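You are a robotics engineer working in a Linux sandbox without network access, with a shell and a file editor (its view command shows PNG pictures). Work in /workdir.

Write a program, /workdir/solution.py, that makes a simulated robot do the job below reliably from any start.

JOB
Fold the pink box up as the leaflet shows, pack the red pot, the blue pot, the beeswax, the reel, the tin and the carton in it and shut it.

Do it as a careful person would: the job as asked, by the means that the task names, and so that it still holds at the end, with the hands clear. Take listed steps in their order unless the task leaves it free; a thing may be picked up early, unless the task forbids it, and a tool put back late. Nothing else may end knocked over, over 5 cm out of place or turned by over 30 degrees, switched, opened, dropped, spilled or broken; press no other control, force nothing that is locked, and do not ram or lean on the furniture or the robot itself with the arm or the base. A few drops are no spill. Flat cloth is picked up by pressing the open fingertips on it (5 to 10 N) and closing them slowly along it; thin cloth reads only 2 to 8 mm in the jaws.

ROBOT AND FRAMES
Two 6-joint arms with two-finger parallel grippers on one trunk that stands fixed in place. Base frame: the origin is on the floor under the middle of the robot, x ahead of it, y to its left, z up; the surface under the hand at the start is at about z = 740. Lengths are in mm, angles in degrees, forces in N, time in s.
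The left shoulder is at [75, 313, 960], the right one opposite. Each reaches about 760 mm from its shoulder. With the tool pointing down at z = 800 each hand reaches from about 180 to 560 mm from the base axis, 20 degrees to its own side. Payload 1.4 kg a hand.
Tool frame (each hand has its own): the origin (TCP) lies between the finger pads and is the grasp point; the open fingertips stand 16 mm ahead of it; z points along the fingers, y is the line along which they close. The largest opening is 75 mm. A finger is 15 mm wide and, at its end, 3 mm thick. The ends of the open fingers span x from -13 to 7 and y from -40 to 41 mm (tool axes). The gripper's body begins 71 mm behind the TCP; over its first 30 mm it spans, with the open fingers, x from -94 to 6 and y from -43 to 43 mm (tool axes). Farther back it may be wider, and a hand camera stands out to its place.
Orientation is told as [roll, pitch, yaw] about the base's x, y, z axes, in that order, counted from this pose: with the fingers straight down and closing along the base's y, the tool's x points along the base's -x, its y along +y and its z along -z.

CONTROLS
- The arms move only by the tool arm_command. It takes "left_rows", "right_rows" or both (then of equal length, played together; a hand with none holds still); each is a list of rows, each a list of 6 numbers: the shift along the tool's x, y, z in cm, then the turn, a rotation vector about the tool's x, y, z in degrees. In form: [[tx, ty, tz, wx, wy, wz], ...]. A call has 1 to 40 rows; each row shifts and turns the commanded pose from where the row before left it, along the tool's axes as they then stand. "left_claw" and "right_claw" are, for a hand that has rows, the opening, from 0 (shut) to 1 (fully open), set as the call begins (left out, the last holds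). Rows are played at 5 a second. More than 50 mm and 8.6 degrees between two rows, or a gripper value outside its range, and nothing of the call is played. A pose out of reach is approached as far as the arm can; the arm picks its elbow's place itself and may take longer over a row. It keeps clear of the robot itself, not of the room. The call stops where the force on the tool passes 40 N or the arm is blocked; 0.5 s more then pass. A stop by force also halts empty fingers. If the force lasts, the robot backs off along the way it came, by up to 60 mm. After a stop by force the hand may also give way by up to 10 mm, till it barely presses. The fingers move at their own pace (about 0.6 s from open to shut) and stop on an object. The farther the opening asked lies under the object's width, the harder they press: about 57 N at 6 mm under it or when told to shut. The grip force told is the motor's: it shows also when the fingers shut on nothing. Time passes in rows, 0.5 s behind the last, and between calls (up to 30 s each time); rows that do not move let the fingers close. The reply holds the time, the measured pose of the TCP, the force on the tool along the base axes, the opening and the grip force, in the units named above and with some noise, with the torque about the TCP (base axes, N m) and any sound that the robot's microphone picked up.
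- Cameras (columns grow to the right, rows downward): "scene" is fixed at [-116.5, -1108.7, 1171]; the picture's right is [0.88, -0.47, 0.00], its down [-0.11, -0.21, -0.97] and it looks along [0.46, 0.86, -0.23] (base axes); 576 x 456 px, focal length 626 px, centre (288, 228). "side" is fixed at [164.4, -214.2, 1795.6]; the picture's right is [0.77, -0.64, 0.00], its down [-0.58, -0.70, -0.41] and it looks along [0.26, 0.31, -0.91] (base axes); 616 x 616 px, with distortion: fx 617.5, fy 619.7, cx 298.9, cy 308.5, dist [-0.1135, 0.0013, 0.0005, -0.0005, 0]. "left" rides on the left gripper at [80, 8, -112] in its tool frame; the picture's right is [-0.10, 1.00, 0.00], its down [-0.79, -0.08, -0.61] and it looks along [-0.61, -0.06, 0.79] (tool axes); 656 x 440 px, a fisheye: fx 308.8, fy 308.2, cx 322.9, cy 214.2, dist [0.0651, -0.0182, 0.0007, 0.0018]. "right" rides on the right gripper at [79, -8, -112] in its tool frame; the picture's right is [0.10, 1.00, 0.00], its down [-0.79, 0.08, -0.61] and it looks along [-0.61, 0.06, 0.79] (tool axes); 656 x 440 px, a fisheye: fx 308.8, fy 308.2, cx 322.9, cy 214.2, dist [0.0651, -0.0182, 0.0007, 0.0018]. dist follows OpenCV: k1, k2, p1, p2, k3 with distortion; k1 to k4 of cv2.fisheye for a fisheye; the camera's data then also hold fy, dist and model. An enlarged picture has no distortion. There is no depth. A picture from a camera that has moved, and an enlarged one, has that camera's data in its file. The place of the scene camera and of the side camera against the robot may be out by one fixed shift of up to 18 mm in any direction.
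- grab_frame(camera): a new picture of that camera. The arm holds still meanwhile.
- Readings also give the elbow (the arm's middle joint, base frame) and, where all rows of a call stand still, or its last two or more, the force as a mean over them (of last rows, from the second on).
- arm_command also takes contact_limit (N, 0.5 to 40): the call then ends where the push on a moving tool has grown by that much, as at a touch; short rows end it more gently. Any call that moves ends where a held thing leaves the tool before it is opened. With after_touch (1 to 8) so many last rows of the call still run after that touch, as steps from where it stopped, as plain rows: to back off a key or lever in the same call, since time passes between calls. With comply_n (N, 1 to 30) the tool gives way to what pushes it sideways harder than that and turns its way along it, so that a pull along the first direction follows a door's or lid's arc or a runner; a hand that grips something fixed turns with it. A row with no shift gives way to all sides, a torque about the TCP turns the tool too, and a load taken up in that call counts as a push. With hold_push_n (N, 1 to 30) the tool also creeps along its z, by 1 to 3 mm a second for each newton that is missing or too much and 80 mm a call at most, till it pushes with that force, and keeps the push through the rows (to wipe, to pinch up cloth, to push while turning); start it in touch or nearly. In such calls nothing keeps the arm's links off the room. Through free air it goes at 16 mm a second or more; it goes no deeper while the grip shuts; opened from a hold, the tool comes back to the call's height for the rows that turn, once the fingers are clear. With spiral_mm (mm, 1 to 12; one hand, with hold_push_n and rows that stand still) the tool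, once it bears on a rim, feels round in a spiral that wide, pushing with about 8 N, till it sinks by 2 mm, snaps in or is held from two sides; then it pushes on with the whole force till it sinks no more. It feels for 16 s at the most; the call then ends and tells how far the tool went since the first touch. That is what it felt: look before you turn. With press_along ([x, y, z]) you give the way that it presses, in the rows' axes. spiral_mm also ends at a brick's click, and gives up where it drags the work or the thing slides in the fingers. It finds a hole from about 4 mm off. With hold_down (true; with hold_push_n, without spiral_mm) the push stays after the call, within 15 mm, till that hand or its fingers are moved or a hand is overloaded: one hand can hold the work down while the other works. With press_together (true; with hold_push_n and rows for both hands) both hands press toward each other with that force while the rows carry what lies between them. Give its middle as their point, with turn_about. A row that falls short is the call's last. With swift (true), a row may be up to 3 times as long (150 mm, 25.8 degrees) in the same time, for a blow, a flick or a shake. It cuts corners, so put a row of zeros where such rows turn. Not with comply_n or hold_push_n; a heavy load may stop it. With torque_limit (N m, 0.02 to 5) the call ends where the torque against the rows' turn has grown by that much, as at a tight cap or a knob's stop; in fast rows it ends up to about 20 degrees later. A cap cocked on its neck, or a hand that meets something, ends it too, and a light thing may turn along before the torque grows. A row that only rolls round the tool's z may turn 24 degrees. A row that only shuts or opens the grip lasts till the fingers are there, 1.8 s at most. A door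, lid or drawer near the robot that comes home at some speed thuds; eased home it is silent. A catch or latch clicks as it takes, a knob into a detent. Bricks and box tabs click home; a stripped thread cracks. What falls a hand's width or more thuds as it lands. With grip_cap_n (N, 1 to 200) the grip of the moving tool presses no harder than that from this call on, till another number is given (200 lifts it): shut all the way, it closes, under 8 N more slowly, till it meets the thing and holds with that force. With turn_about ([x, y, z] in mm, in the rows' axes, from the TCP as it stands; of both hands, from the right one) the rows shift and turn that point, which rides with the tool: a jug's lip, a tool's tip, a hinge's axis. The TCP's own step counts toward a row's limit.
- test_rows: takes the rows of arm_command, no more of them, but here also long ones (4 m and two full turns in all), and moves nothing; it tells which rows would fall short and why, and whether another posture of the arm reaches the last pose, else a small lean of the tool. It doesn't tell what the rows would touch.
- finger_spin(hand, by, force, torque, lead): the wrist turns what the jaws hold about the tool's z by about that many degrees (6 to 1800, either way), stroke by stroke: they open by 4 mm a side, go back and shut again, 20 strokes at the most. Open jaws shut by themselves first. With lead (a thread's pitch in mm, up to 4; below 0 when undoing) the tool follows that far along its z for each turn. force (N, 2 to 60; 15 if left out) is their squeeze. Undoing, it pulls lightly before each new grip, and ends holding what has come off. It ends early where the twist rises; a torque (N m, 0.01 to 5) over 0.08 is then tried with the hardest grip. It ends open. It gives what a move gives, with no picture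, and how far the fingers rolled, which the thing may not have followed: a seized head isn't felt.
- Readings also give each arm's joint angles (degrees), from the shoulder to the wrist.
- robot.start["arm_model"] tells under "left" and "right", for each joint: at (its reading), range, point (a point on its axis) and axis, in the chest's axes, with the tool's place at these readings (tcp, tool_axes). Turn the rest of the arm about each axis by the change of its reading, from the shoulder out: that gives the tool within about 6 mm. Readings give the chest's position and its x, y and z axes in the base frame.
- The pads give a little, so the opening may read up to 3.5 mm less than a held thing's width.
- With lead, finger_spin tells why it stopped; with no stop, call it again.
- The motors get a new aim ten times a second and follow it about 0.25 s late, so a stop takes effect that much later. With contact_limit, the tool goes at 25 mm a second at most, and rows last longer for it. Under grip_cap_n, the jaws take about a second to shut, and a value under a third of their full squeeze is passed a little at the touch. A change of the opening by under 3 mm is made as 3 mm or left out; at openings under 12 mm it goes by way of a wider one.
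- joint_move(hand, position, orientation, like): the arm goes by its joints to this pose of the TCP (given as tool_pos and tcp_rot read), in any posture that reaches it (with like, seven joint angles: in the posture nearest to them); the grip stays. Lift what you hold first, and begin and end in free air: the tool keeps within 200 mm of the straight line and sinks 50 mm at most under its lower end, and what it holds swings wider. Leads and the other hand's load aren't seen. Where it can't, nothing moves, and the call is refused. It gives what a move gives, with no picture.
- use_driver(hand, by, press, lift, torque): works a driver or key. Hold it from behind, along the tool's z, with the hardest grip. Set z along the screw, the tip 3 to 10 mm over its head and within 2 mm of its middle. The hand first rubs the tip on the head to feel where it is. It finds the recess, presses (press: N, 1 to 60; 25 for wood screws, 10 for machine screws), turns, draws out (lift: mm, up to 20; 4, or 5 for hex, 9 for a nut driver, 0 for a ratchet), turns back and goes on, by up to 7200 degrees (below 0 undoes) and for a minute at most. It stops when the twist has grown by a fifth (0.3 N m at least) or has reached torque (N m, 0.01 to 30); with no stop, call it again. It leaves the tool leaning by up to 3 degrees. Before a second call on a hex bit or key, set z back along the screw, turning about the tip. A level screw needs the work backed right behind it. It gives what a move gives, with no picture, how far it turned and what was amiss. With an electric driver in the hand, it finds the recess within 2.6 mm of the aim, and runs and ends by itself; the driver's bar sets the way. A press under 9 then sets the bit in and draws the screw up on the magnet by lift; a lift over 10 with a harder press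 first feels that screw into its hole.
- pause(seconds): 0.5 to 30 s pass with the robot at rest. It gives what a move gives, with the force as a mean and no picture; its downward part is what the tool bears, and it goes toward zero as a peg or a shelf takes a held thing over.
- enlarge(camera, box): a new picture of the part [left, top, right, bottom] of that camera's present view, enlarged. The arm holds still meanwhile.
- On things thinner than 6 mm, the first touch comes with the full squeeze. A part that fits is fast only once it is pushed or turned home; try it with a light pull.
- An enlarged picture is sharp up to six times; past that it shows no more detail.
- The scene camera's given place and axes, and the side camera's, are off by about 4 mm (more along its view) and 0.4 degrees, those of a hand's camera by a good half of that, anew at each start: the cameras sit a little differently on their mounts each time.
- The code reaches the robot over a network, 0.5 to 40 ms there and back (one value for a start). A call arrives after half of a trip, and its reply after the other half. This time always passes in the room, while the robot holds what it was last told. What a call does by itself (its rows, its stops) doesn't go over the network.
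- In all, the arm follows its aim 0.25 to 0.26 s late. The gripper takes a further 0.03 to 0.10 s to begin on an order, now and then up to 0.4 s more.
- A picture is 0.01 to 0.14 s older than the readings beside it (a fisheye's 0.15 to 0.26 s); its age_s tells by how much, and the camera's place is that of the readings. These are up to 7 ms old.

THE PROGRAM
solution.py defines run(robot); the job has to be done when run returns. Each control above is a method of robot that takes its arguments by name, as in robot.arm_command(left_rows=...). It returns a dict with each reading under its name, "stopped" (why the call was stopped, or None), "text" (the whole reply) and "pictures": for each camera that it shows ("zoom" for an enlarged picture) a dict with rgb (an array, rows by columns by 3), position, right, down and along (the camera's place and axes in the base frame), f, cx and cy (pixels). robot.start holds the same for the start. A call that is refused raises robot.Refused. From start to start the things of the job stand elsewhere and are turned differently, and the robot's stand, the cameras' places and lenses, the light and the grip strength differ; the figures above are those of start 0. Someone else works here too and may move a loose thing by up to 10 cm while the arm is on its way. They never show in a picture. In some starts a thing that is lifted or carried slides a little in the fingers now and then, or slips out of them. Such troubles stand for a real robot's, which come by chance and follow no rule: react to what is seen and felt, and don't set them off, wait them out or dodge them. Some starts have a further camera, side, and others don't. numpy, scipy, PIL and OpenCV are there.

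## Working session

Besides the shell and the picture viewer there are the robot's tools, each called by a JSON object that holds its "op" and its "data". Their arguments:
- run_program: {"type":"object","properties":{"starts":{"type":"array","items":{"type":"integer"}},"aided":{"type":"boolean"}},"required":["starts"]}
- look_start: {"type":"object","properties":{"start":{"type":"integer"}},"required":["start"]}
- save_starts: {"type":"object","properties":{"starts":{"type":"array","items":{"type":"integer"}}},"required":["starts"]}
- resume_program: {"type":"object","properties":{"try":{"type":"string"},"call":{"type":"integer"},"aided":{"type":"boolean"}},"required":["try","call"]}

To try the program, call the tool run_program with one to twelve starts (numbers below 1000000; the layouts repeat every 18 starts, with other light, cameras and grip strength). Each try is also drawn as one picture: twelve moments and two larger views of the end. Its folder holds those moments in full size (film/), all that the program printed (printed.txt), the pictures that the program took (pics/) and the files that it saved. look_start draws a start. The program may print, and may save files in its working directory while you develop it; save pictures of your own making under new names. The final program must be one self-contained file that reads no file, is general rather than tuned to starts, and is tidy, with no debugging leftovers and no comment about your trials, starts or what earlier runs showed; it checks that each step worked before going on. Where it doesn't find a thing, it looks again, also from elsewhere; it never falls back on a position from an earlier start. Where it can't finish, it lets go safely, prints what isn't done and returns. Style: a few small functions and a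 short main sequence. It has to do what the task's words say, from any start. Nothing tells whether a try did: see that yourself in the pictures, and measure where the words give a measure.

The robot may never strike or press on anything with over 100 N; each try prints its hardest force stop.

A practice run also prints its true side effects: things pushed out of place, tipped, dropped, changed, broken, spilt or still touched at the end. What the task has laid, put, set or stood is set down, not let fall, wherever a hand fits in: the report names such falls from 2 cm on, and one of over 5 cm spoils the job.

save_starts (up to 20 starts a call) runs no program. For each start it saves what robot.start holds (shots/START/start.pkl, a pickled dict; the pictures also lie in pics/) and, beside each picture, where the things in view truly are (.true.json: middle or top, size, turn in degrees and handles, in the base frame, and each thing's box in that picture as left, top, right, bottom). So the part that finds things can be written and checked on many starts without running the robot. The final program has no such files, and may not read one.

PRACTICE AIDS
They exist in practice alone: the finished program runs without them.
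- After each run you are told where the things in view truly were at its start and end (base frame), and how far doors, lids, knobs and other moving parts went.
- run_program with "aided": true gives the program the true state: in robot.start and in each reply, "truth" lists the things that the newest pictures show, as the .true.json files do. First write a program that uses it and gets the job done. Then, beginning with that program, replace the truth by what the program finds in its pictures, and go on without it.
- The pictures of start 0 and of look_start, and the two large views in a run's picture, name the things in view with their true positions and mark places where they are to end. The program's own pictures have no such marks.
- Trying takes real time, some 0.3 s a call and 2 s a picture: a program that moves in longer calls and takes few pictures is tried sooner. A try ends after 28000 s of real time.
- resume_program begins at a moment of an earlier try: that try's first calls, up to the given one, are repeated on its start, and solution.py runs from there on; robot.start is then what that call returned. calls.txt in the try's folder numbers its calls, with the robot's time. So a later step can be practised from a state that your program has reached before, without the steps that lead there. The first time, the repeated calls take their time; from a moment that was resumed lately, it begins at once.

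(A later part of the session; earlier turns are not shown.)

```bash
cd /workdir && cat dev/f_sk.py && diff dev_bak_092/g_lid.py dev/g_lid.py
```

```text
# Moves about the box

def named(kind, s):
    return kind + '+-'[int(s < 0)]


def other(h):
    return HANDS[h == 'left']


def own(bot, h):
    """The box's axis that points to this hand's side."""
    return V if h == bot.back else -V


def near(bot):
    """The box's axis that points to the robot."""
    return -U * np.sign(bot.box[0, 0])


def finger(bot, tip, line, up, camera, half=0.0, force=(0, 0, 0)):
    """A waypoint in the box's frame: the fingertip `half` along the closing line lies at tip and exerts force."""
    R = bot.box[:3, :3]
    F = R @ np.asarray(force, float)
    return bot.box @ tool_at(tip - line * half, line, up, camera), np.r_[F, np.cross(R @ line * half, F)]


def claw(h, opening):
    return {} if opening is None else {h + '_claw': float(np.clip(opening / 75, 0, 1))}


def move(bot, h, way, opening=None, **options):
    return bot.go(**{h: way}, **claw(h, opening), **options)


def reach(bot, h, way, opening=None, **options):
    """Bring the hand to a waypoint through free air."""
    for _ in range(2):
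        there = bot.swing(**{h: way[0] if isinstance(way, tuple) else way}, **claw(h, opening), grip_cap_n=200, **options)
        bot.anchor(h)
        if there:
            return


def reaches(bot, h, T, margin=6):
    return bot.arms[h].posture(T, margin) is not None


def track(bot, h, way, most=5):
    """Follow waypoints against a resistance that is only roughly known, making up for the lag as it shows."""
    arm, more = bot.arms[h], np.zeros(6)
    for T, push in way:
        move(bot, h, (T, push + more), step=8)
        report(bot, f'  track {rnd(bot.box[:3, :3].T @ (push + more)[:3])}', bot.box, [h])
        more[:3] += 0.7 * (arm.load - (push + more)[:3])
        more *= min(1, most / (np.linalg.norm(more) + 1e-6))


def hold(bot, h, v, lean=30, press=20, u=0, arc=()):
    """Pin the box to the table with the shut fingertips, which come down by way of the arc's points."""
    def at(z, f=0, v=v):
        return finger(bot, np.array([u, v, z]), V, turned(UP, own(bot, h), lean), near(bot), 0, -f * UP)

    above = [at(z, 0, v) for _, v, z in arc] or [at(100)]
    reach(bot, h, above[0], 0)
    move(bot, h, above[1:] + [at(15), at(9), at(5), at(2), at(3, press)], step=20, hold=1)
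    bot.held = h, at(3, press)[1]
    report(bot, 'hold', bot.box, [h])


def let_go(bot, h):
    bot.held = None
    move(bot, h, [pose([0, 0, z]) @ bot.arms[h].now for z in (3, 100)], step=25)
    park(bot, h)


def park(bot, h):
    T = pose([270, 400 * bot.arms[h].side, 930], DOWN)
    if gap(bot.arms[h].goal, T)[0] > 10:
        reach(bot, h, T)


def look(bot, h, v, groups, side=None, height=95):
    """Look at the box from over the place v along it, and note its pose and the angles of the creases named."""
    lean, side = (18, own(bot, h)) if side is None else (8, side)
    names = [n for group in groups for n in group.split()]
    for z in (height, height / 2 + 122):
        reach(bot, h, finger(bot, np.array([0, v, z]) + (lean < 10) * 0.4 * (z - 95) * side, np.cross(UP, side), turned(UP, side, lean), side), 75, hold=2)
        view, eye = View(bot.picture(h)), bot.arms[h].eye()
        keep(bot, 'look', h, view.pic, names=names, groups=groups, hulls=[g.hull(5) for g in bot.goods])
        for g in bot.goods:
            view.hide(apply(inv(eye), g.hull(5)))
        C, angles, wrong = rough_fit(view, inv(bot.box) @ eye, bot.angles, [group.split() for group in groups])
        if wrong < 0.08 + 0.06 * (angles['lid'] > 45):
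            C, bot.angles = fine_fit(view, C, angles, names)
            B = eye @ inv(C)
            bot.box = flat_pose(*B[:2, 3], bearing(B[:, 0]))
            told(bot, names, wrong)
            return view.pic, eye
        print('   look failed', keep.n, round(wrong, 3))
    raise Failed('the box does not look as it should')


def drag(bot, goal):
    """Slide the blank under two fingertips, which go further than it has to because they creep on it."""
    start, ways, far = bot.box, {}, {}
    end = pose(blend(start, goal, 1.2)[:3, 3], blend(start, goal, 1.35)[:3, :3])
    for h, v in ((bot.front, -20), (bot.back, 225)):
        spot = np.array([0, v, CARD]) + near(bot) * np.clip(apply(blend(start, goal, 0.4), [0, v, 0])[0] - 345, -40, 40)
        home = max(((bot.arms[h].points[0] - apply(B, spot)) * [1, 1, 0] for B in (start, end)), key=np.linalg.norm)
        up, side = turned(UP, unit(home), np.clip(np.linalg.norm(home) / 4 - 105, 0, 35)), heading(115 * bot.arms[h].side)
        ways[h] = [tool_at(apply(blend(start, end, t), spot), np.cross(up, side), up, side) for t in np.linspace(0, 1, 4 + int(gap(start, end)[0] / 30))]
        far[h] = gap(ways[h][0], ways[h][-1])[0]
    press = {h: (4 + 6 * far[h] / max(far.values())) * UP for h in HANDS}
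    bot.swing(**{h: pose(60 * UP) @ way[0] for h, way in ways.items()}, left_claw=0, right_claw=0)
    bot.go(**{h: [pose(10 * UP) @ way[0], way[0], (way[0], -press[h])] for h, way in ways.items()}, step=12)
    pull = {h: 0.25 * press[h][2] * unit(way[1][:3, 3] - way[0][:3, 3]) for h, way in ways.items()}
    for i in [*range(1, len(ways[h]))] + [-1] * 6:
        bot.go(**{h: (way[i], pull[h] - press[h]) for h, way in ways.items()}, step=12)
        report(bot, f'drag {rnd(pull["left"]*10)} {rnd(pull["right"]*10)}', goal)
        lag = {h: (apply(way[i], TIP * UP) - apply(bot.arms[h].now, TIP * UP)) * [1, 1, 0] for h, way in ways.items()}
        if i < 0 and max(map(np.linalg.norm, lag.values())) < 4:
            break
        pull = {h: pull[h] + 0.13 * lag[h] for h in HANDS}
        pull = {h: f * min(1, press[h][2] / np.linalg.norm(f)) for h, f in pull.items()}
    bot.go(**{h: [(way[-1], -press[h]), way[-1], pose(80 * UP) @ way[-1]] for h, way in ways.items()})
    bot.box = goal


# Folding

class Crease:
    """The crease of a panel that lies on the table, in the box's frame, and how the hand h works on it."""

    def __init__(self, name, h, point, out, width, camera, roll, tilts=(0, 0)):
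        self.name, self.point, self.out, self.width = name, np.array([*point, 0.0]), out, width
        self.h, self.camera, self.roll, self.tilts = h, camera, roll, tilts


def pry(bot, c, press=20):
    """One finger stands inside the crease, the other presses the panel's edge and lifts it."""
    arm, angle = bot.arms[c.h], bot.angles[c.name]
    inside = 7 + angle / 4
    span = inside + c.width * cos(angle)

    def at(w, roll, f=press, lift=0, share=0):
        line, tilt = turned(c.out, UP, roll), np.interp(roll, (20, 48), c.tilts)
        foot = c.point - inside * c.out + (CARD + lift + 4 * sin(tilt)) * UP
        return finger(bot, foot + share * w * line, line, turned(turned(UP, -c.out, roll), c.camera, tilt), c.camera, (share - 0.5) * w, -f * UP)

    wide = min(75, span + 10)
    reach(bot, c.h, at(wide, 8, 0, 70), wide)
    move(bot, c.h, [at(wide, -3.5, 0, z) for z in (45, 12, 7, 3, 0, -3)] + [at(wide, -3.5, 8, -1, 0.4)], step=15)
    report(bot, 'landed', bot.box, [c.h])
    move(bot, c.h, at(span - 2, -3.5, 8, -1, 0.4), span - 2, hold=1)
    report(bot, 'closed', bot.box, [c.h])
    move(bot, c.h, at(span - 2, -3.5, press, 0, 0.25))
    move(bot, c.h, at(span - 3, -3.5, press, 0, 0.25), 0, hold=3, grip_cap_n=14)
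    report(bot, 'pry', bot.box, [c.h])
    for roll in np.arange(1, 4) * c.roll / 3:
        move(bot, c.h, at(arm.opening - 1, roll), turn=2.5)
        report(bot, f'rolled {roll:.0f}', bot.box, [c.h])
        if arm.opening < c.width / 2:
            break
    move(bot, c.h, at(arm.opening, roll / 3, 10), turn=5)
    move(bot, c.h, at(0.5 * (arm.opening + wide), roll / 3, 8), wide, grip_cap_n=200)
    move(bot, c.h, [at(wide, roll / 6, 3), at(wide, 0, 0, 10), at(wide, 2, 0, 45), at(wide, 8, 0, 70)])


def sweep(bot, c, peak, press):
    """Bring a panel that stands off the table up and over with one finger, and press its crease."""
    angle, r = bot.angles[c.name], c.width - 9

    def at(x, z, f=(0, 0)):
        tilt = np.interp(x / c.width, (0.55, 0.85), (0, 4 + 2 * c.out @ near(bot)))
        line, up = turned(c.out, -UP, tilt), turned(turned(UP, c.out, tilt), c.camera, 10)
        return finger(bot, c.point + x * c.out + z * UP, line, up, c.camera, 37.5, f[0] * c.out + f[1] * UP)

    def on(t, f):
        if t < 90:
            return at(c.width * cos(t) + 1.5 * sin(t), max(3, c.width * sin(t) - 9), (-f, 0))
        return at(r * cos(t) + 1.5 * sin(t), 1.5 + r * sin(t) - 1.5 * cos(t), (-f * sin(t), f * cos(t)))

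    x = c.width * cos(angle) + 13
    reach(bot, c.h, at(x, 75), 75)
    move(bot, c.h, [at(x, max(3, c.width * sin(angle) - 12)), on(angle, 0), on(angle, 1)], step=15)
    report(bot, 'at', bot.box, [c.h])
    track(bot, c.h, [on(t, min(1.5 + t / 38, (t - angle) / 8)) for t in (35, 55, 75, 95, 112, 126, 138) if angle + 5 < t <= peak])
    if not press:
        return move(bot, c.h, [on(90, 0), on(70, 0), on(40, 0), at(45, 80)], step=15)
    move(bot, c.h, (on(peak, 0)[0], at(0, 0, (-0.15 * press, -press))[1]), hold=1)
    report(bot, f'f={press}', bot.box, [c.h])
    move(bot, c.h, [on(peak - 10, 3), on(125, 1), on(105, 0), at(6, c.width), at(12, 80)], step=15)


def crease(bot, c, check, goal, peak, press):
    """Pry a panel up and fold it over till it rests at goal or beyond."""
    for _ in range(8):
        if bot.angles[c.name] >= goal:
            return
        if bot.angles[c.name] < 12:
            pry(bot, c)
        else:
            sweep(bot, c, peak, press)
            peak, press = min(peak + 4, 165), min(press + 4, 24) * (press > 0)
        check()
    raise Failed(f'the {c.name} does not stay folded')


def fold_sides(bot):
    """Stand both side walls up."""
    h = bot.front
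    check = lambda: look(bot, h, -90, ['side+', 'side-', 'fear+', 'fear-'])
    hold(bot, bot.back, 62, u=15 * near(bot)[0])
    check()
    for s in -near(bot)[0] * np.array([1, -1]):
        c = Crease(named('side', s), h, (76.5 * s, -45), s * U, 48, -V, 42, (0, 22) if s == near(bot)[0] else (10, 5))
        crease(bot, c, check, 87, 152, 22)
    let_go(bot, bot.back)


def on_ear(bot, name, spot, up, camera, angle, lift=0):
    """The tool's pose with the fingers on both faces of an ear, given on the flat blank."""
    T = panel_poses({'side+': 92, 'side-': 92, name: angle})[name]
    R = T[:3, :3]
    return bot.box @ tool_at(apply(T, [*spot, CARD / 2]) + lift * R @ up, R[:, 2], R @ up, R @ camera)


def turn_ear(bot, h, kind, s):
    """Take an ear by its faces and turn it in as far as the wrist goes."""
    name, d = named(kind, s), own(bot, h)
    angle, ways = bot.angles[name], []
    for camera in (d, -d):
        at = lambda t, lift=0, camera=camera: on_ear(bot, name, (s * 107, d[1] * 120), s * U, camera, t, lift)
        span = [t for t in np.linspace(angle, 145, 25) if reaches(bot, h, at(t)) and reaches(bot, h, at(t, 45))]
        if span and span[0] < angle + 32:
            ways.append((span[np.argmax(np.diff(span + [999]) > 12)], span[0], at))
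    if not ways:
        raise Failed(f'the {name} is out of reach')
    peak, first, at = max(ways, key=lambda way: way[0])
    rest = 0.6 * (peak - 20)
    askew = lambda lift: pose(at(angle, lift)[:3, 3], at(first)[:3, :3])
    reach(bot, h, askew(45), 30 + (first - angle) / 4)
    move(bot, h, [askew(0), at(first)], step=15)
    move(bot, h, at(first), 0, hold=3)
    report(bot, f'pinched {name} {angle:.0f} {first:.0f} {peak:.0f}', bot.box, [h])
    move(bot, h, [at(t) for a, b in ((first, peak), (peak, rest)) for t in [*np.linspace(a, b, int(abs(b - a) / 6) + 2), b]])
    move(bot, h, at(rest), 24, hold=1)
    move(bot, h, at(rest, 45), step=15)


def set_ear(bot, h, kind, s):
    """Lead an ear on with one finger, then squeeze it against its side wall so that it stays square."""
    d, wide = own(bot, h), 56
    def at(angle, z=31, f=0):
        along, out = turned(d, -s * U, angle), turned(s * U, d, angle)
        tip = 76.5 * s * U + 78.6 * d + 41 * along + np.interp(angle, (90, 135), (7, 3)) * out + z * UP
        return finger(bot, tip, s * U, turned(UP, d, 25), d, -wide / 2, -f * out)
    angle = bot.angles[named(kind, s)]
    reach(bot, h, at(angle - 22, 85), wide)
    move(bot, h, [at(angle - 22), at(angle)] + [at(t, f=1.2) for t in range(90, 136, 15)], step=12, hold=1)
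    report(bot, 'led', bot.box, [h])
    move(bot, h, at(135), 0, hold=5)
    report(bot, 'squeezed', bot.box, [h])
    move(bot, h, at(135), wide, hold=2)
    move(bot, h, [at(t) for t in (120, 105, 90, 75)] + [at(75, 85)], step=15)


def fold_ears(bot, h, kind):
    """Turn in both ears at this hand's end of the box."""
    d, ears = own(bot, h)[1], [kind + '+', kind + '-']
    park(bot, h)
    hold(bot, other(h), -d * 112)
    for _ in range(6):
        look(bot, h, d * 75, ['side+', 'side-', *ears])
        if min(bot.angles[n] for n in ears) >= 84:
            park(bot, h)
            let_go(bot, other(h))
            return
        for s, name in zip((1, -1), ears):
            if bot.angles[name] < 84:
                (turn_ear if bot.angles[name] < 55 else set_ear)(bot, h, kind, s)
    raise Failed('the ears do not stay turned in')


def raise_front(bot, h, camera):
    """Slide the lower finger under the front and stand the front wall up."""
    def at(x, z, f=(0, 0), lean=50):
        return finger(bot, np.array([0, -81.5 - x, z]), turned(V, UP, lean), turned(UP, -V, lean), camera, -37.5, [0, f[0], f[1]])
    reach(bot, h, at(116, 60, lean=45), 75)
    move(bot, h, [at(114, 6), at(112, 1, (0, -5)), at(101, 1, (2, -5)), at(90, 1, (2, -4))], step=10, hold=1)
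    report(bot, 'edge', bot.box, [h])
    for w in (at(84, 25, (1, 1)), at(60, 35, (1, 1)), at(32, 37, (1.5, 1.5), 45), at(10, 40, (3, 1), 45)):
        move(bot, h, w, step=8)
        report(bot, 'front', bot.box, [h])
    move(bot, h, [at(35, 45, lean=45), at(125, 60, lean=45)], step=12)
    report(bot, 'front rest', bot.box, [h])


def roll_front(bot, h, camera):
    """With one finger behind the front wall, press the inner wall down with the other."""
    def at(a, b, f=(0, 0)):
        A, B = (np.array([0, -81.5 + p[0], p[1]]) for p in (a, b))
        line = unit(A - B)
        return finger(bot, (A + B) / 2, line, np.cross(U, line), camera, 0, [0, *f]), np.linalg.norm(A - B)

    def on(front, total, r=35):
        T = panel_poses({'front': front, 'roll': total})['inner']
        return apply(T, [0, -135.5 - r, 0])[1:] + [81.5, 0]

    front, total = bot.angles['front'], bot.angles['roll']
    pair = lambda a, f=(0, 0): at(a, a - [39, 39], f)[0]
    wall = lambda a: np.array([-1.5 - 20 * cos(a), 20])
    if total < 80:
        first = on(front, total)
        reach(bot, h, pair(first + [-45, 20]), 55)
        move(bot, h, [pair(first - [30, 0]), pair(first)], step=15)
        steps = ((65, total + 8, (0.5, 0)), (83, total + 18, (1.5, -0.5)), (83, 45, (1, -2)), (80, 70, (0, -4)))
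        move(bot, h, [pair(on(a, t), f) for a, t, f in steps], step=8)
        report(bot, 'up', bot.box, [h])
    else:
        (T, _), w = at(on(front, total, 37) + [6, 8], wall(front) - [8, 0])
        reach(bot, h, T @ pose(-70 * UP), w)
        move(bot, h, T, step=15)
    for a, t in ((82, 90), (82, 105), (84, 120), (86, 135), (88, 150)):
        if t > min(total, 140):
            way, w = at(on(a, t, 37), wall(a), (-1.5, -5))
            move(bot, h, way, w, turn=4, hold=1)
            report(bot, f'roll {t} w={w:.0f}', bot.box, [h])
    move(bot, h, at((20, 16), (-1.5, 16), (0, -2))[0], 21, hold=1)
    report(bot, 'low', bot.box, [h])


def lock_front(bot, h, camera, clicks):
    """Squeeze the two walls together, and stroke the inner one down with a light grip till its tabs click home."""
    at = lambda z, f=0, v=-78.5: finger(bot, np.array([0, v, z]), V, UP, camera, 0, -f * UP)
    for cap in (7, 9, 6, 12):
        move(bot, h, at(32, -2, -76), 20, grip_cap_n=200)
        move(bot, h, at(30), 0, hold=4)
        report(bot, 'squeeze', bot.box, [h])
        move(bot, h, at(30), 0, hold=4, grip_cap_n=5)
        move(bot, h, [at(27, 8), at(12, 2 * cap + 2)], 0, step=4, hold=2, grip_cap_n=cap)
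        report(bot, 'stroke', bot.box, [h])
        move(bot, h, at(14))
        if bot.clicks >= clicks:
            break
    move(bot, h, at(14, 0, -74), 30, hold=2, grip_cap_n=200)
    report(bot, 'open', bot.box, [h])
    move(bot, h, at(75, 0, -74), step=15)


def seat_front(bot, h):
    """Press on the top of the rolled wall till its tabs are home."""
    on = lambda z, f=0: finger(bot, np.array([0, -75, z]), U, UP, -V, 0, -f * UP)
    reach(bot, h, on(75), 60)
    move(bot, h, [on(58), on(53), on(48), on(48, 22)], hold=2, step=10)
    report(bot, 'seated', bot.box, [h])
    move(bot, h, [on(52), on(90)])


def fold_front(bot):
    """Stand the front wall up, roll it over the ears and lock its tabs in the slots."""
    h, clicks, roll = bot.front, bot.clicks + 2, 29
    hold(bot, bot.back, 34, 20, u=16 * near(bot)[0])
    raised = False
    for _ in range(12):
        look(bot, h, -120, ['front roll'], near(bot))
        front, total = bot.angles['front'], bot.angles['front'] + bot.angles['roll']
        if front > 80 and (bot.clicks >= clicks or total > 260):
            bot.angles['roll'] = 180.0
            park(bot, h)
            let_go(bot, bot.back)
            return
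        if front > 30:
            checkpoint(bot, 'raised')
            roll_front(bot, h, near(bot))
            lock_front(bot, h, near(bot), clicks)
            if bot.clicks > clicks - 2:
                seat_front(bot, h)
        elif total > 25 or total > 6 and not raised:
            raise_front(bot, h, near(bot))
            raised = True
        else:
            pry(bot, Crease('roll', h, (0, -129.5), -V, 53.2, near(bot), roll), 18)
            roll, raised = min(roll + 3, 35), False
    raise Failed('the front wall is not locked')
43,62d42
< def lift_lid(bot, peak):
<     """Take the lid by its flap and bend the back wall up so far that the lid stays off the table."""
<     def at(back, lid, bend=0, lift=0):
<         T = panel_poses({'back': back, 'lid': lid, 'flap': bot.angles['flap'] - bend})['flap']
<         return finger(bot, apply(T, [0, 300 + lift, CARD / 2]), T[:3, 2], turned(T[:3, 1], near(bot), 14), near(bot))[0]
< 
<     h, first = bot.back, (bot.angles['back'], bot.angles['lid'])
<     way = [at(back, min(0.55 * back, 16), back / 4) for back in np.linspace(14, peak, 6)]
<     reach(bot, h, at(*first, 0, 50), 26)
<     move(bot, h, at(*first), step=15)
<     move(bot, h, at(*first), 0, hold=3)
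<     report(bot, 'flap held', bot.box, [h])
<     move(bot, h, way, step=15, hold=1)
<     report(bot, 'lifted', bot.box, [h])
<     move(bot, h, way[::-1] + [at(14, 3)], step=15)
<     move(bot, h, at(14, 3), 26, hold=2)
<     move(bot, h, at(14, 3, 0, 55), step=20)
<     report(bot, 'freed', bot.box, [h])
< 
< 
76,79c56,70
<     """Push the lid up from behind, and the back wall with it."""
<     h, back, lid = bot.back, bot.angles['back'], bot.angles['lid']
<     reach(bot, h, behind_lid(bot, np.array([0, 335, 110]), 0), 0)
<     move(bot, h, [behind_lid(bot, on_lid(back, lid, s, 18), back + lid) for s in (195, 125)] + lid_path(bot, back + lid), step=12, hold=1)
---
>     """Push the lid up from behind, and the back wall with it. To get under a low lid, the tray is tipped forward."""
>     h, back, lid, grip = bot.back, bot.angles['back'], bot.angles['lid'], bot.arms[bot.front].goal
>     low, longer = on_lid(back, lid, 153)[2] < 60, 30 * (bot.angles['flap'] < 30)
>     tipped = [about(apply(bot.box, -83 * V), a * bot.box[:3, 0]) @ grip for a in (0, 8, 16, 24)]
>     if low:
>         move(bot, bot.front, tipped, hold=1)
>         report(bot, 'tipped', bot.box)
>         back, lid = 20, 0
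>     reach(bot, h, behind_lid(bot, np.array([0, 335 + longer, 110]), 0), 0)
>     move(bot, h, [behind_lid(bot, on_lid(back, lid, s, 18), back + lid) for s in (195 + longer, 125)], step=12)
>     if low:
>         report(bot, 'under', bot.box)
>         move(bot, bot.front, tipped[::-1] + [(grip, bot.held[1])])
>         report(bot, 'set down', bot.box)
>     move(bot, h, lid_path(bot, back + lid), step=12, hold=1)
84,93c75,76
<     """While one hand holds the front wall, the other stands the back wall up."""
<     for attempt in range(5):
<         park(bot, bot.back)
<         grip_front(bot)
<         low = on_lid(bot.angles['back'], bot.angles['lid'], 153)[2] < 36
<         if low:
<             lift_lid(bot, min(52 + 4 * attempt, 58))
<         else:
<             push_lid(bot)
<             move(bot, bot.back, [T for T, _ in lid_path(bot)[-2:0:-1]] + [behind_lid(bot, np.array([0, 310, 110]), 40)], step=15)
---
>     """While one hand holds the front wall, the other folds the back wall up, till it keeps the lid off the table."""
>     for _ in range(4):
95d77
<         free_front(bot)
97c79
<         if not low and bot.angles['back'] > 25:
---
>         if bot.angles['back'] > 25:
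99a82,87
>         grip_front(bot)
>         push_lid(bot)
>         down = [T for T, _ in lid_path(bot)[-2:0:-1]]
>         move(bot, bot.back, down + [behind_lid(bot, np.array([0, 320, 110]), 40)], step=15)
>         park(bot, bot.back)
>         free_front(bot)
100a89,133
> 
> 
> def lay_on_lid(bot):
>     """Press the lid down and hold it, so that the table backs it; the tray tips up meanwhile."""
>     back, lid = bot.angles['back'], bot.angles['lid']
>     arc = [on_lid(back, lid, 12, -70)] + [on_lid(back * t, lid * t, 12, -off) for t, off in ((1, 12), (1, 3), (0.7, 3), (0.45, 3))]
>     hold(bot, bot.front, 142, arc=arc)
>     bot.angles.update(back=0.0, lid=0.0, tip=25.0)
> 
> 
> def set_upright(bot):
>     """Lift the lid by its flap till the box stands on its tray again."""
>     def at(back, lift=0):
>         T = panel_poses({'back': back, 'lid': back / 12, 'flap': bot.angles['flap']})['flap']
>         return finger(bot, apply(T, [0, 300 + lift, CARD / 2]), T[:3, 2], turned(T[:3, 1], near(bot), 14), near(bot))[0]
> 
>     h = bot.back
>     reach(bot, h, at(0, 50), 26)
>     move(bot, h, at(0), step=15)
>     move(bot, h, at(0), 0, hold=3)
>     report(bot, 'flap held', bot.box, [h])
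>     let_go(bot, bot.front)
>     report(bot, 'let go', bot.box, [h])
>     move(bot, h, [at(back) for back in range(4, 37, 4)], step=15, hold=1)
>     report(bot, 'lifted', bot.box, [h])
>     move(bot, h, at(36), 26, hold=2)
>     move(bot, h, at(36, 55), step=20)
>     report(bot, 'freed', bot.box, [h])
>     bot.angles.update(back=36.0, lid=3.0, tip=0.0)
> 
> 
> def fold_lid_edges(bot):
>     """Fold the lid's wings and its flap."""
>     h = bot.back
>     check = lambda: look(bot, h, 265, ['wing+', 'wing-', 'tip'])
>     lay_on_lid(bot)
>     check()
>     for s in -near(bot)[0] * np.array([1, -1]):
>         c = Crease(named('wing', s), h, (72.2 * s, 235), s * U, 40, V, 44, (0, 12) if s == near(bot)[0] else (5, 0))
>         crease(bot, c, check, 88, 163, 12)
>     c = Crease('flap', h, (14 * near(bot)[0], 283), V, 39.6, near(bot), 38)
>     crease(bot, c, lambda: look(bot, h, 300, ['flap', 'tip'], near(bot)), 48, 112, 0)
>     checkpoint(bot, 'flap')
>     set_upright(bot)
>     raise_back(bot)
```

```bash
cd /workdir && cat km.py; python3 km.py 540 093:5,6,7,9,11,13; ls dev; cat runs/093_start68/calls.txt | sed -n '380,440p' | cut -c1-150
```

```text
import sys,glob,pickle,numpy as np
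from PIL import Image
fs=[]
for a in sys.argv[2:]:
    run,sel=a.split(':')
    for k in sel.split(','):
        R=sorted(glob.glob(f'/workdir/runs/{run}*'),key=len)[0]; fs+=sorted(glob.glob(f'{R}/k{int(k):03d}_*.pkl' if k.isdigit() else f'{R}/k*_{k}.pkl'))
w=int(sys.argv[1]); ims=[Image.fromarray(pickle.load(open(f,'rb'))['pic']['rgb']) for f in fs]; ims=[i.resize((w,int(i.height*w/i.width))) for i in ims]
c=min(len(ims),1650//w); h=max(i.height for i in ims)
W=Image.new('RGB',(w*c,h*((len(ims)+c-1)//c)))
for k,i in enumerate(ims): W.paste(i,(w*(k%c),h*(k//c)))
W.save('/workdir/pics/m1.png'); print([f.split('/')[-1][:-4] for f in fs])
['k005_look', 'k006_look', 'k007_look', 'k009_look', 'k011_look', 'k013_look']
a_base.py
b_arm.py
base.py
bot0.py
c2_find.py
c3_cal.py
c4_goods.py
c5_fit.py
c_box.py
cal1.py
cam.py
d2_look.py
d_dev.py
dry.py
e1.py
e2.py
e3.py
e4.py
e5.py
e6.py
e7.py
e8.py
f_sk.py
f_sk_old.py
f_sk_v2.py
fit0.py
g_lid.py
g_lid_air.py
h_pack.py
off.py
z_main.py
zz_final.py
380 721.2 s arm_command
381 724.8 s arm_command
382 725.6 s joint_move
383 730.2 s arm_command
384 731.2 s pause
385 731.2 s grab_frame
386 732.4 s arm_command
387 734.3 s arm_command
388 737.0 s arm_command
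389 738.5 s arm_command
390 742.5 s arm_command
391 745.5 s arm_command
392 746.6 s arm_command
393 748.3 s arm_command
394 753.5 s arm_command
395 757.6 s arm_command
396 758.6 s pause
397 758.6 s grab_frame
398 760.0 s arm_command
399 761.0 s pause
400 761.0 s grab_frame
401 765.5 s arm_command
402 767.2 s arm_command
403 768.7 s arm_command
404 770.1 s arm_command
405 772.8 s arm_command
406 775.7 s arm_command
407 778.9 s arm_command
408 781.6 s arm_command
409 787.6 s arm_command
410 792.4 s arm_command
411 795.2 s arm_command
412 796.9 s arm_command
413 798.6 s arm_command
414 802.8 s arm_command
415 803.8 s pause
416 803.8 s grab_frame
417 808.3 s arm_command
418 813.9 s arm_command
419 818.0 s arm_command
420 819.0 s pause
421 819.0 s grab_frame
422 821.0 s arm_command
423 824.8 s arm_command
424 825.7 s arm_command
425 827.8 s arm_command
426 829.1 s arm_command
427 831.3 s arm_command
428 834.0 s arm_command
429 835.4 s arm_command
430 836.3 s arm_command
431 838.4 s arm_command
432 839.9 s arm_command
433 840.9 s pause
434 841.0 s grab_frame
435 842.8 s arm_command
436 844.7 s arm_command
437 845.6 s arm_command
438 846.5 s arm_command
439 847.5 s arm_command
440 848.4 s arm_command
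```

View /workdir/runs/093_start68/film.png

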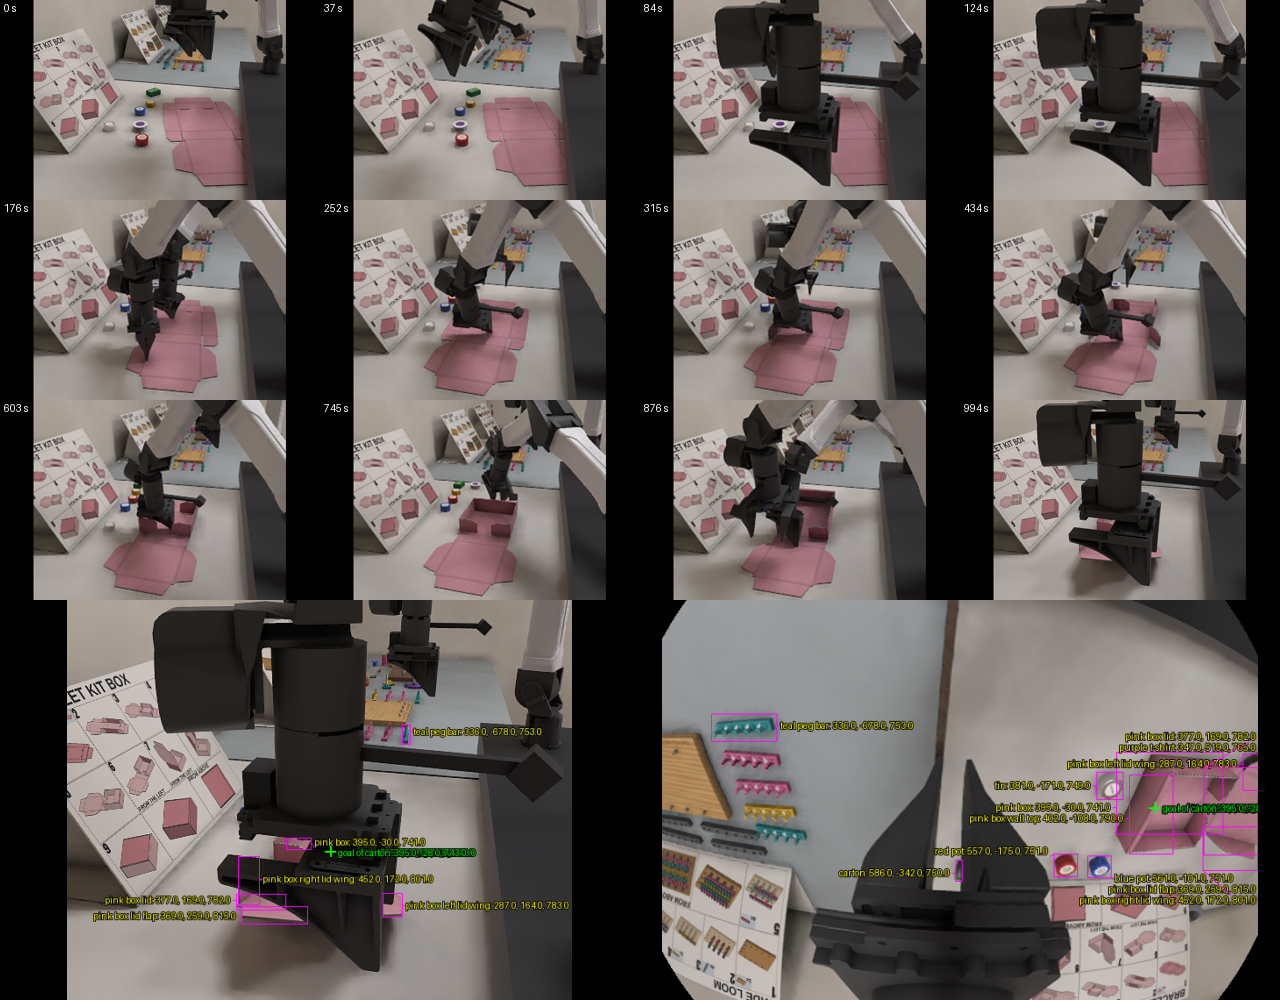

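View /workdir/pics/m1.png

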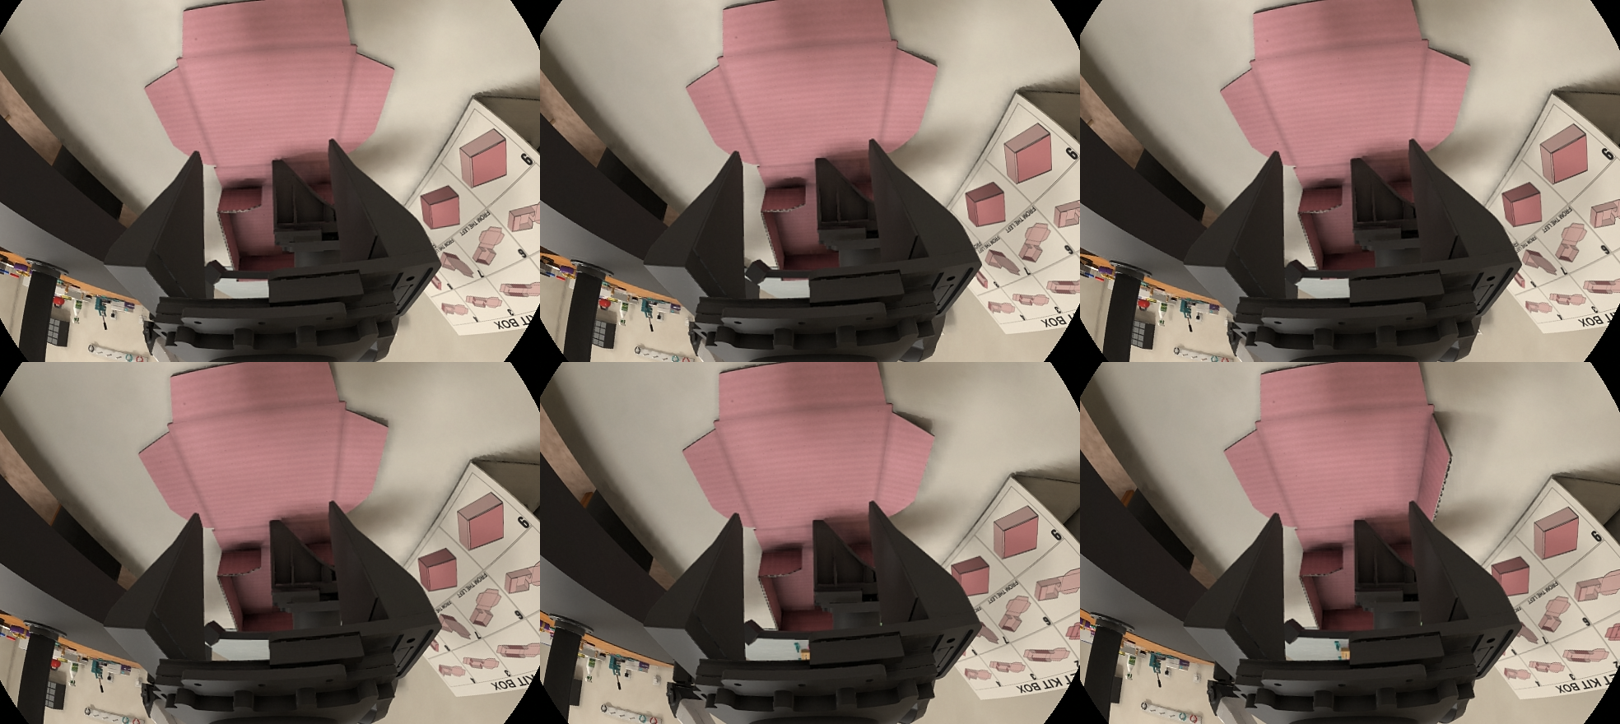

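```bash
cd /workdir && grep -n "def fold_lid_edges" -A22 dev_bak_092/g_lid.py; cat dev/c_box.py | head -120; ls runs | tail -30
```

```text
# The box's shape, and how it is found in a picture

CARD = 3.0  # its thickness


def mirrored(half):
    return half + [(-u, v) for u, v in half[::-1]]


def blank():
    """The blank's panels: parent, a point on the crease, its axis, the outline and the outline's creased sides.

    'fear' and 'bear' are the side walls' front and back ears; + and - tell on which side of U a panel lies.
    """
    panels = {
        'base': (None, (0, 0), (1, 0), mirrored([(76.5, 81.5), (76.5, -81.5)]), {0, 1, 2, 3}),
        'front': ('base', (0, -81.5), (-1, 0), mirrored([(78, -81.5), (78, -129.5)]), {1, 3}),
        'top': ('front', (0, -129.5), (-1, 0), mirrored([(73.4, -129.5), (73.4, -135.5)]), {1, 3}),
        'inner': ('top', (0, -135.5), (-1, 0), mirrored([(73.2, -135.5), (71, -182.7), (57.5, -182.7), (57.5, -185.7), (26, -185.7), (26, -182.7)]), {11}),
        'back': ('base', (0, 81.5), (1, 0), mirrored([(76.5, 129.5), (76.5, 81.5)]), {1, 3}),
        'lid': ('back', (0, 129.5), (1, 0), mirrored([(72.2, 283), (72.2, 129.5)]), {0, 1, 2, 3}),
        'flap': ('lid', (0, 283), (1, 0), mirrored([(55.7, 322.6), (67.5, 283)]), {1}),
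    }
    for s, n in ((1, '+'), (-1, '-')):
        for name, parent, point, axis, outline, creased in (
                ('side', 'base', (76.5, 0), (0, -s), [(76.5, 78.7), (124.3, 78.7), (124.3, -78.5), (76.5, -78.5)], {0, 2, 3}),
                ('fear', 'side' + n, (0, -78.5), (-1, 0), [(79.7, -78.5), (122.7, -78.5), (122.7, -118.7), (112.8, -138), (79.7, -138)], {0}),
                ('bear', 'side' + n, (0, 78.7), (1, 0), [(79.7, 78.7), (122.7, 78.7), (122.7, 113.6), (112.6, 134), (79.7, 134)], {0}),
                ('wing', 'lid', (72.2, 0), (0, -s), [(72.2, 276), (112.2, 261), (112.2, 180.4), (106.4, 168), (98, 155), (89.6, 144), (83, 139), (72.2, 136.7)], {7})):
            panels[name + n] = (parent, (s * point[0], point[1]), axis, [(s * u, v) for u, v in outline], creased)
    return panels


PANELS = blank()
NAMES = list(PANELS)
SLOTS = [[(s * 23.8, -72.9), (s * 60.3, -72.9), (s * 60.3, -77.5), (s * 23.8, -77.5)] for s in (1, -1)]


def panel_poses(angles):
    """Where each panel is.

    'roll' is shared by the two creases round the front wall's top; 'tip' raises the tray while the lid stays put.
    """
    half, tip = angles.get('roll', 0) / 2, angles.get('tip', 0)
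    angles = dict(angles, top=half, inner=half, back=angles.get('back', 0) + tip)
    out = {'base': about(np.array([0, 81.5, CARD / 2]), -tip * U)}
    for n, (parent, point, axis, _, _) in PANELS.items():
        if parent:
            out[n] = out[parent] @ about(np.array([*point, CARD / 2]), np.array([*axis, 0]) * angles.get(n, 0.0))
    return out


def cut_edges(spacing=4.0):
    """Points on the cut edges of the flat blank, with outward normals and their panel's number."""
    out = []
    shapes = [(i, p[3], p[4], 1) for i, p in enumerate(PANELS.values())] + [(0, s, (), -1) for s in SLOTS]
    for i, outline, creased, sign in shapes:
        P = np.array(outline, float)
        sign *= np.sign(cv2.contourArea(P.astype(np.float32), True))
        for j, (a, b) in enumerate(zip(P, np.roll(P, -1, 0))):
            length = np.linalg.norm(b - a)
            if j not in creased and length > 4:
                t, k = (b - a) / length, max(1, int((length - 2) / spacing))
                out += [[*(a + t * (1 + (m + 0.5) / k * (length - 2))), sign * t[1], -sign * t[0], i] for m in range(k)]
    out = np.array(out)
    zero = np.zeros((len(out), 1))
    return np.hstack([out[:, :2], zero]), np.hstack([out[:, 2:4], zero]), out[:, 4].astype(int)


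EDGE_P, EDGE_N, EDGE_PANEL = cut_edges()


def inside(outline, P):
    A = np.array(outline, float)
    B = np.roll(A, -1, 0)
    x, y = P[:, :1], P[:, 1:2]
    cross = ((A[:, 1] > y) != (B[:, 1] > y)) & (x < A[:, 0] + (y - A[:, 1]) * (B[:, 0] - A[:, 0]) / (B[:, 1] - A[:, 1] + 1e-9))
    return cross.sum(1) % 2 == 1


class View:
    """A picture made ready for finding the border of pink card."""

    def __init__(self, pic):
        self.pic = pic
        f = pic['rgb'].astype(np.float32)
        self.pink = np.dstack([f[..., 0] + f[..., 2] - 2 * f[..., 1], f.mean(2)])
        self.smooth = cv2.GaussianBlur(f, (0, 0), 1.5)
        dark = ((self.smooth.max(2) < 75) & (np.ptp(self.smooth, axis=2) < 22)).astype(np.uint8)
        self.dark = cv2.dilate(cv2.morphologyEx(dark, cv2.MORPH_OPEN, np.ones((9, 9), np.uint8)), np.ones((9, 9), np.uint8))

    def hide(self, points):
        """Disregard what a thing with these corners, in the camera's frame, covers."""
        cv2.fillConvexPoly(self.dark, cv2.convexHull(np.int32(np.clip(project(self.pic, points), -3000, 3000))), 1)

    def border(self, q, n, reach):
        """Where the pink ends along the normals n through the pixels q, and which of these finds are good."""
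        s = np.arange(-reach - 3, reach + 3.01, 0.5)
        g = (q[:, None] + n[:, None] * s[None, :, None] - 0.5).astype(np.float32)
        m, light = cv2.remap(self.pink, g[..., 0], g[..., 1], cv2.INTER_LINEAR).transpose(2, 0, 1)
        d = np.zeros_like(m)
        d[:, 2:-2] = m[:, :-4] + m[:, 1:-3] - m[:, 3:-1] - m[:, 4:]
        score = d * (np.roll(m / (light + 8), 5, 1) > 0.2) * np.exp(-0.5 * (s / reach) ** 2)
        i, k = np.arange(len(q)), score[:, 6:-6].argmax(1) + 6
        w = np.maximum(np.stack([d[i, k + j] for j in range(-3, 4)], 1) - 0.3 * d[i, k][:, None], 0)
        found = q + n * (s[k] + 0.5 * (w @ np.arange(-3, 4)) / (w.sum(1) + 1e-6))[:, None]
        ok = (score[i, k] > 0.45 * np.maximum(m[i, k - 5], 15)) & self.free(found)
        return found, ok

    def free(self, q):
        H, W = self.dark.shape
        ok = (q[:, 0] > 4) & (q[:, 0] < W - 4) & (q[:, 1] > 4) & (q[:, 1] < H - 4)
        ok[ok] = self.dark[q[ok, 1].astype(int), q[ok, 0].astype(int)] == 0
        return ok

    def match(self, C, angles, reach):
        """Edge points of the model (C: the camera in the box's frame) paired with pixels."""
        poses = panel_poses(angles)
090_start42
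090_start45
090_start46
090_start47
090_start49
090_start52
090_start67
091_start54
091_start55
091_start58
091_start61
091_start62
091_start63
091_start64
091_start65
091_start66
091_start68
091_start69
091_start71
092_start72
092_start74
092_start75
092_start77
092_start80
092_start82
092_start83
092_start85
092_start87
092_start88
093_start68
```

```bash
cd /workdir && grep -n "def fold_lid_edges" -A22 dev_bak_092/*.py; grep -n "wing" runs/091_start68/log.txt | head -60
```

```text
dev_bak_092/f_sk.py:389:def fold_lid_edges(bot):
dev_bak_092/f_sk.py-390-    """Fold the lid's wings and its flap."""
dev_bak_092/f_sk.py-391-    h = bot.back
dev_bak_092/f_sk.py-392-    check = lambda: look(bot, h, 265, ['wing+', 'wing-'])
dev_bak_092/f_sk.py-393-    hold(bot, bot.front, 142)
dev_bak_092/f_sk.py-394-    check()
dev_bak_092/f_sk.py-395-    for s in -near(bot)[0] * np.array([1, -1]):
dev_bak_092/f_sk.py-396-        c = Crease(named('wing', s), h, (72.2 * s, 235), s * U, 40, V, 44, (0, 12) if s == near(bot)[0] else (5, 0))
dev_bak_092/f_sk.py-397-        crease(bot, c, check, 88, 163, 12)
dev_bak_092/f_sk.py-398-    checkpoint(bot, 'wings')
dev_bak_092/f_sk.py-399-    c = Crease('flap', h, (14 * near(bot)[0], 283), V, 39.6, near(bot), 38)
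dev_bak_092/f_sk.py-400-    crease(bot, c, lambda: look(bot, h, 300, ['flap'], near(bot)), 48, 112, 0)
dev_bak_092/f_sk.py-401-    park(bot, h)
dev_bak_092/f_sk.py-402-    let_go(bot, bot.front)
186:   look 55 t=740 wrong=0.017 (386,-35,-1) (383,-39,742,-1,0) wing+=1.7/0 wing-=1.4/0
190:rolled 15 l (85,234,5) d(0,-1,-4) e(1,-3,-3) F(-3,2,-17) o41 | [383, -38, 742, -1] wing+=20.6
191:rolled 29 l (72,234,2) d(-11,-1,-11) e(-6,17,-3) F(-1,-0,-10) o7 | [383, -38, 742, -1] wing+=6.1
192:   look 56 t=762 wrong=0.014 (388,-33,-1) (383,-38,742,-1,0) wing+=8.4/6 wing-=1.5/0
196:rolled 15 l (87,234,5) d(4,-1,-4) e(-0,-12,-2) F(-3,-0,-13) o36 | [383, -38, 742, -1] wing+=26.6
197:rolled 29 l (84,233,9) d(5,-2,-2) e(-6,-14,-5) F(-7,1,-9) o36 | [383, -38, 742, -1] wing+=36.9
198:rolled 44 l (80,234,12) d(4,-2,-3) e(-6,-10,-3) F(-5,-0,-10) o32 | [383, -38, 742, -1] wing+=51.3
199:   look 57 t=787 wrong=0.016 (388,-33,-1) (383,-38,742,-1,0) wing+=20.6/18 wing-=1.4/0
200:at l (71,236,5) d(-1,1,-1) e(3,-0,2) F(-4,-0,0) o75 | [383, -38, 742, -1] wing+=20.2
201:  track (-2,-0,0) l (67,236,13) d(-1,1,-2) e(4,2,3) F(-6,-0,3) o75 | [383, -38, 742, -1] wing+=32.3
202:  track (-3,-0,1) l (60,236,20) d(1,1,-4) e(-1,-2,2) F(-6,0,2) o75 | [383, -38, 742, -1] wing+=48.1
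203:  track (-4,-0,2) l (46,237,30) d(-0,2,-0) e(4,-2,5) F(-8,1,2) o75 | [385, -37, 741, 0] wing+=67.9
204:  track (-5,-0,2) l (30,237,32) d(-3,2,-1) e(5,4,5) F(-5,-0,2) o75 | [385, -37, 742, 0] wing+=91.0
205:  track (-5,-0,1) l (22,239,31) d(-2,4,-0) e(10,1,8) F(-7,-1,2) o75 | [386, -37, 741, 1] wing+=100.6
206:  track (-5,-1,0) l (17,238,29) d(-1,3,1) e(7,-3,6) F(-6,-3,1) o75 | [386, -37, 742, 1] wing+=110.7
207:  track (-5,-2,-1) l (7,238,23) d(-5,3,0) e(8,7,7) F(-7,-0,-1) o75 | [386, -37, 742, 1] wing+=133.5
208:f=12 l (-5,239,6) d(-11,4,-6) e(16,20,4) F(-3,0,-15) o75 | [386, -37, 742, 1] wing+=172.0
209:   look 58 t=806 wrong=0.033 (390,-31,1) (386,-37,742,1,0) wing+=96.1/96 wing-=-1.7/0
210:landed l (-97,237,1) d(-3,1,0) e(4,5,3) F(-2,1,-8) o56 | [386, -37, 742, 1] wing+=95.7
213:rolled 15 l (-91,238,6) d(-6,2,-2) e(11,11,-5) F(2,1,-21) o39 | [386, -36, 742, 1] wing-=19.7
214:rolled 29 l (-80,238,4) d(2,3,-9) e(7,-1,-10) F(1,-1,-18) o16 | [386, -36, 742, 1] wing-=7.3
215:   look 59 t=829 wrong=0.020 (391,-31,1) (387,-36,742,1,0) wing+=95.7/96 wing-=8.2/7
218:pry l (-93,238,-1) d(-7,3,-2) e(12,14,0) F(3,1,-20) o40 | [387, -36, 742, 1] wing-=9.2
219:rolled 15 l (-91,238,6) d(-8,3,-2) e(14,21,-4) F(0,2,-19) o37 | [387, -36, 742, 1] wing-=29.0
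220:rolled 29 l (-87,238,10) d(-8,3,-3) e(16,17,-7) F(3,2,-21) o36 | [387, -36, 742, 1] wing-=44.2
221:rolled 44 l (-82,239,13) d(-6,4,-3) e(17,17,-11) F(4,1,-20) o36 | [387, -36, 742, 1] wing-=61.6
222:   look 60 t=854 wrong=0.017 (391,-31,1) (387,-36,742,1,0) wing+=95.8/96 wing-=26.2/27
223:at l (-69,235,12) d(2,-1,-1) e(2,-3,-4) F(3,-0,-1) o75 | [387, -36, 742, 1] wing-=27.6
224:  track (1,-0,0) l (-68,234,17) d(1,-1,-1) e(2,-2,-2) F(1,-0,1) o75 | [387, -36, 742, 1] wing-=32.4
225:  track (3,0,-0) l (-61,235,22) d(-2,-0,-2) e(-0,3,-3) F(6,-1,-0) o75 | [387, -36, 742, 1] wing-=48.5
226:  track (3,0,1) l (-51,236,28) d(-4,1,-2) e(4,9,-2) F(6,-1,-0) o75 | [385, -35, 742, 0] wing-=61.8
227:  track (4,0,1) l (-33,237,33) d(1,1,0) e(4,3,-4) F(6,-1,1) o75 | [385, -35, 742, 0] wing-=87.7
228:  track (4,-0,-1) l (-25,237,32) d(-1,1,1) e(4,1,-2) F(7,-2,-2) o75 | [385, -35, 742, 0] wing-=100.9
229:  track (5,-0,-3) l (-14,236,28) d(3,1,1) e(4,-4,-1) F(7,-1,-2) o75 | [385, -35, 742, 0] wing-=121.6
230:  track (4,-1,-5) l (-6,235,21) d(7,0,-2) e(3,-14,-4) F(5,-2,-3) o75 | [385, -35, 742, 0] wing-=143.7
231:f=12 l (-1,236,7) d(5,1,-5) e(4,-10,-5) F(3,0,-10) o75 | [385, -35, 742, 0] wing-=172.0
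232:   look 61 t=873 wrong=0.020 (390,-30,0) (385,-35,742,0,0) wing+=95.8/96 wing-=93.6/94
233:CHECKPOINT wings 469 t=873
234:landed l (-16,305,0) d(-2,0,0) e(4,3,-1) F(1,1,-8) o57 | [385, -35, 742, 0] wing-=93.7
```

```bash
cd /workdir && sed -n 120,260p dev/c_box.py; cat dev/d2_look.py | head -120
```

```text
        poses = panel_poses(angles)
        T = np.array([poses[n] for n in NAMES])
        eye = np.array([apply(inv(t), C[:3, 3]) for t in T])
        P = EDGE_P + np.outer(eye[EDGE_PANEL, 2] > CARD / 2, [0, 0, CARD])
        X, N = place(T, P, EDGE_PANEL), np.einsum('nij,nj->ni', T[EDGE_PANEL, :3, :3], EDGE_N)
        sight = eye[EDGE_PANEL] - P
        seen = np.abs(sight[:, 2]) > 0.1 * np.linalg.norm(sight, axis=1)
        for i, n in enumerate(NAMES):
            L = apply(inv(T[i]), X)
            t = (CARD / 2 - L[:, 2]) / (eye[i, 2] - L[:, 2])
            seen &= ~((t > 0) & (t < 1) & (EDGE_PANEL != i) & inside(PANELS[n][3], L + t[:, None] * (eye[i] - L)))
        K = inv(C)
        q = project(self.pic, apply(K, X))
        seen &= self.free(q) & (apply(K, X)[:, 2] > 10)
        k = np.flatnonzero(seen)
        if not len(k):
            return P[k], k, q[k], q[k], k
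        t = project(self.pic, apply(K, X[k] + np.cross(N[k], T[EDGE_PANEL[k], :3, 2]))) - q[k]
        n = t[:, ::-1] * [-1, 1] / np.linalg.norm(t, axis=1)[:, None]
        n *= np.sign(((project(self.pic, apply(K, X[k] + N[k])) - q[k]) * n).sum(1))[:, None]
        found, ok = self.border(q[k], n, reach)
        return P[k][ok], EDGE_PANEL[k][ok], found[ok], n[ok], EDGE_PANEL[k]

    def misfit(self, C, T, matched):
        P, panel, found, n, _ = matched
        return ((project(self.pic, apply(inv(C), place(T, P, panel))) - found) * n).sum(1)


def place(T, P, panel):
    return np.einsum('nij,nj->ni', T[panel, :3, :3], P) + T[panel, :3, 3]


def stack(angles):
    poses = panel_poses(angles)
    return np.array([poses[n] for n in NAMES])


def nudge(x):
    return pose(x[:3], rotv(x[3:6]))


def fit_flat(view, C):
    """Refine the camera's pose against the flat blank; also gives its weight and how many edge points bear it out."""
    T = stack({})
    for reach in (40, 30, 20, 12, 8, 5, 3, 3):
        m = view.match(C, {}, reach)
        s = least_squares(lambda x: np.r_[view.misfit(C @ nudge(x), T, m), x / [6, 6, 6, 4, 4, 4] * reach / 8],
                          np.zeros(6), loss='cauchy', f_scale=max(0.5, reach / 6), max_nfev=12)
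        C = C @ nudge(s.x)
    good = int((np.abs(s.fun[:-6]) < 1).sum())
    spread = 9 * np.linalg.inv(s.jac.T @ s.jac) + np.diag([0.5, 0.5, 0.5, 0.15, 0.15, 0.15]) ** 2
    return C, np.linalg.inv(np.linalg.cholesky(spread)), good * (good > 0.6 * len(m[4]))


def true_spot(bot, good):
    for t in bot.last.get('truth', []):
        if t['name'] == good.name and hasattr(bot, 'delta'):
            return apply(bot.delta, t['centre']).round(1), t['yaw'], t.get('tilt')


def told(bot, names, wrong):
    b, a = truth(bot.last)[0], dict(bot.robot.seen)
    if 'top' in a and 'inner' in a:
        a['roll'] = a['top'] + a['inner']
    print('   look', keep.n, f"t={bot.reply['time_s']:.0f} wrong={wrong:.3f}", rnd([*bot.box[:2, 3], bearing(bot.box[:, 0])]), b and rnd(b), ' '.join(f'{n}={bot.angles[n]:.1f}/{a.get(n, np.nan):.0f}' for n in names))
```

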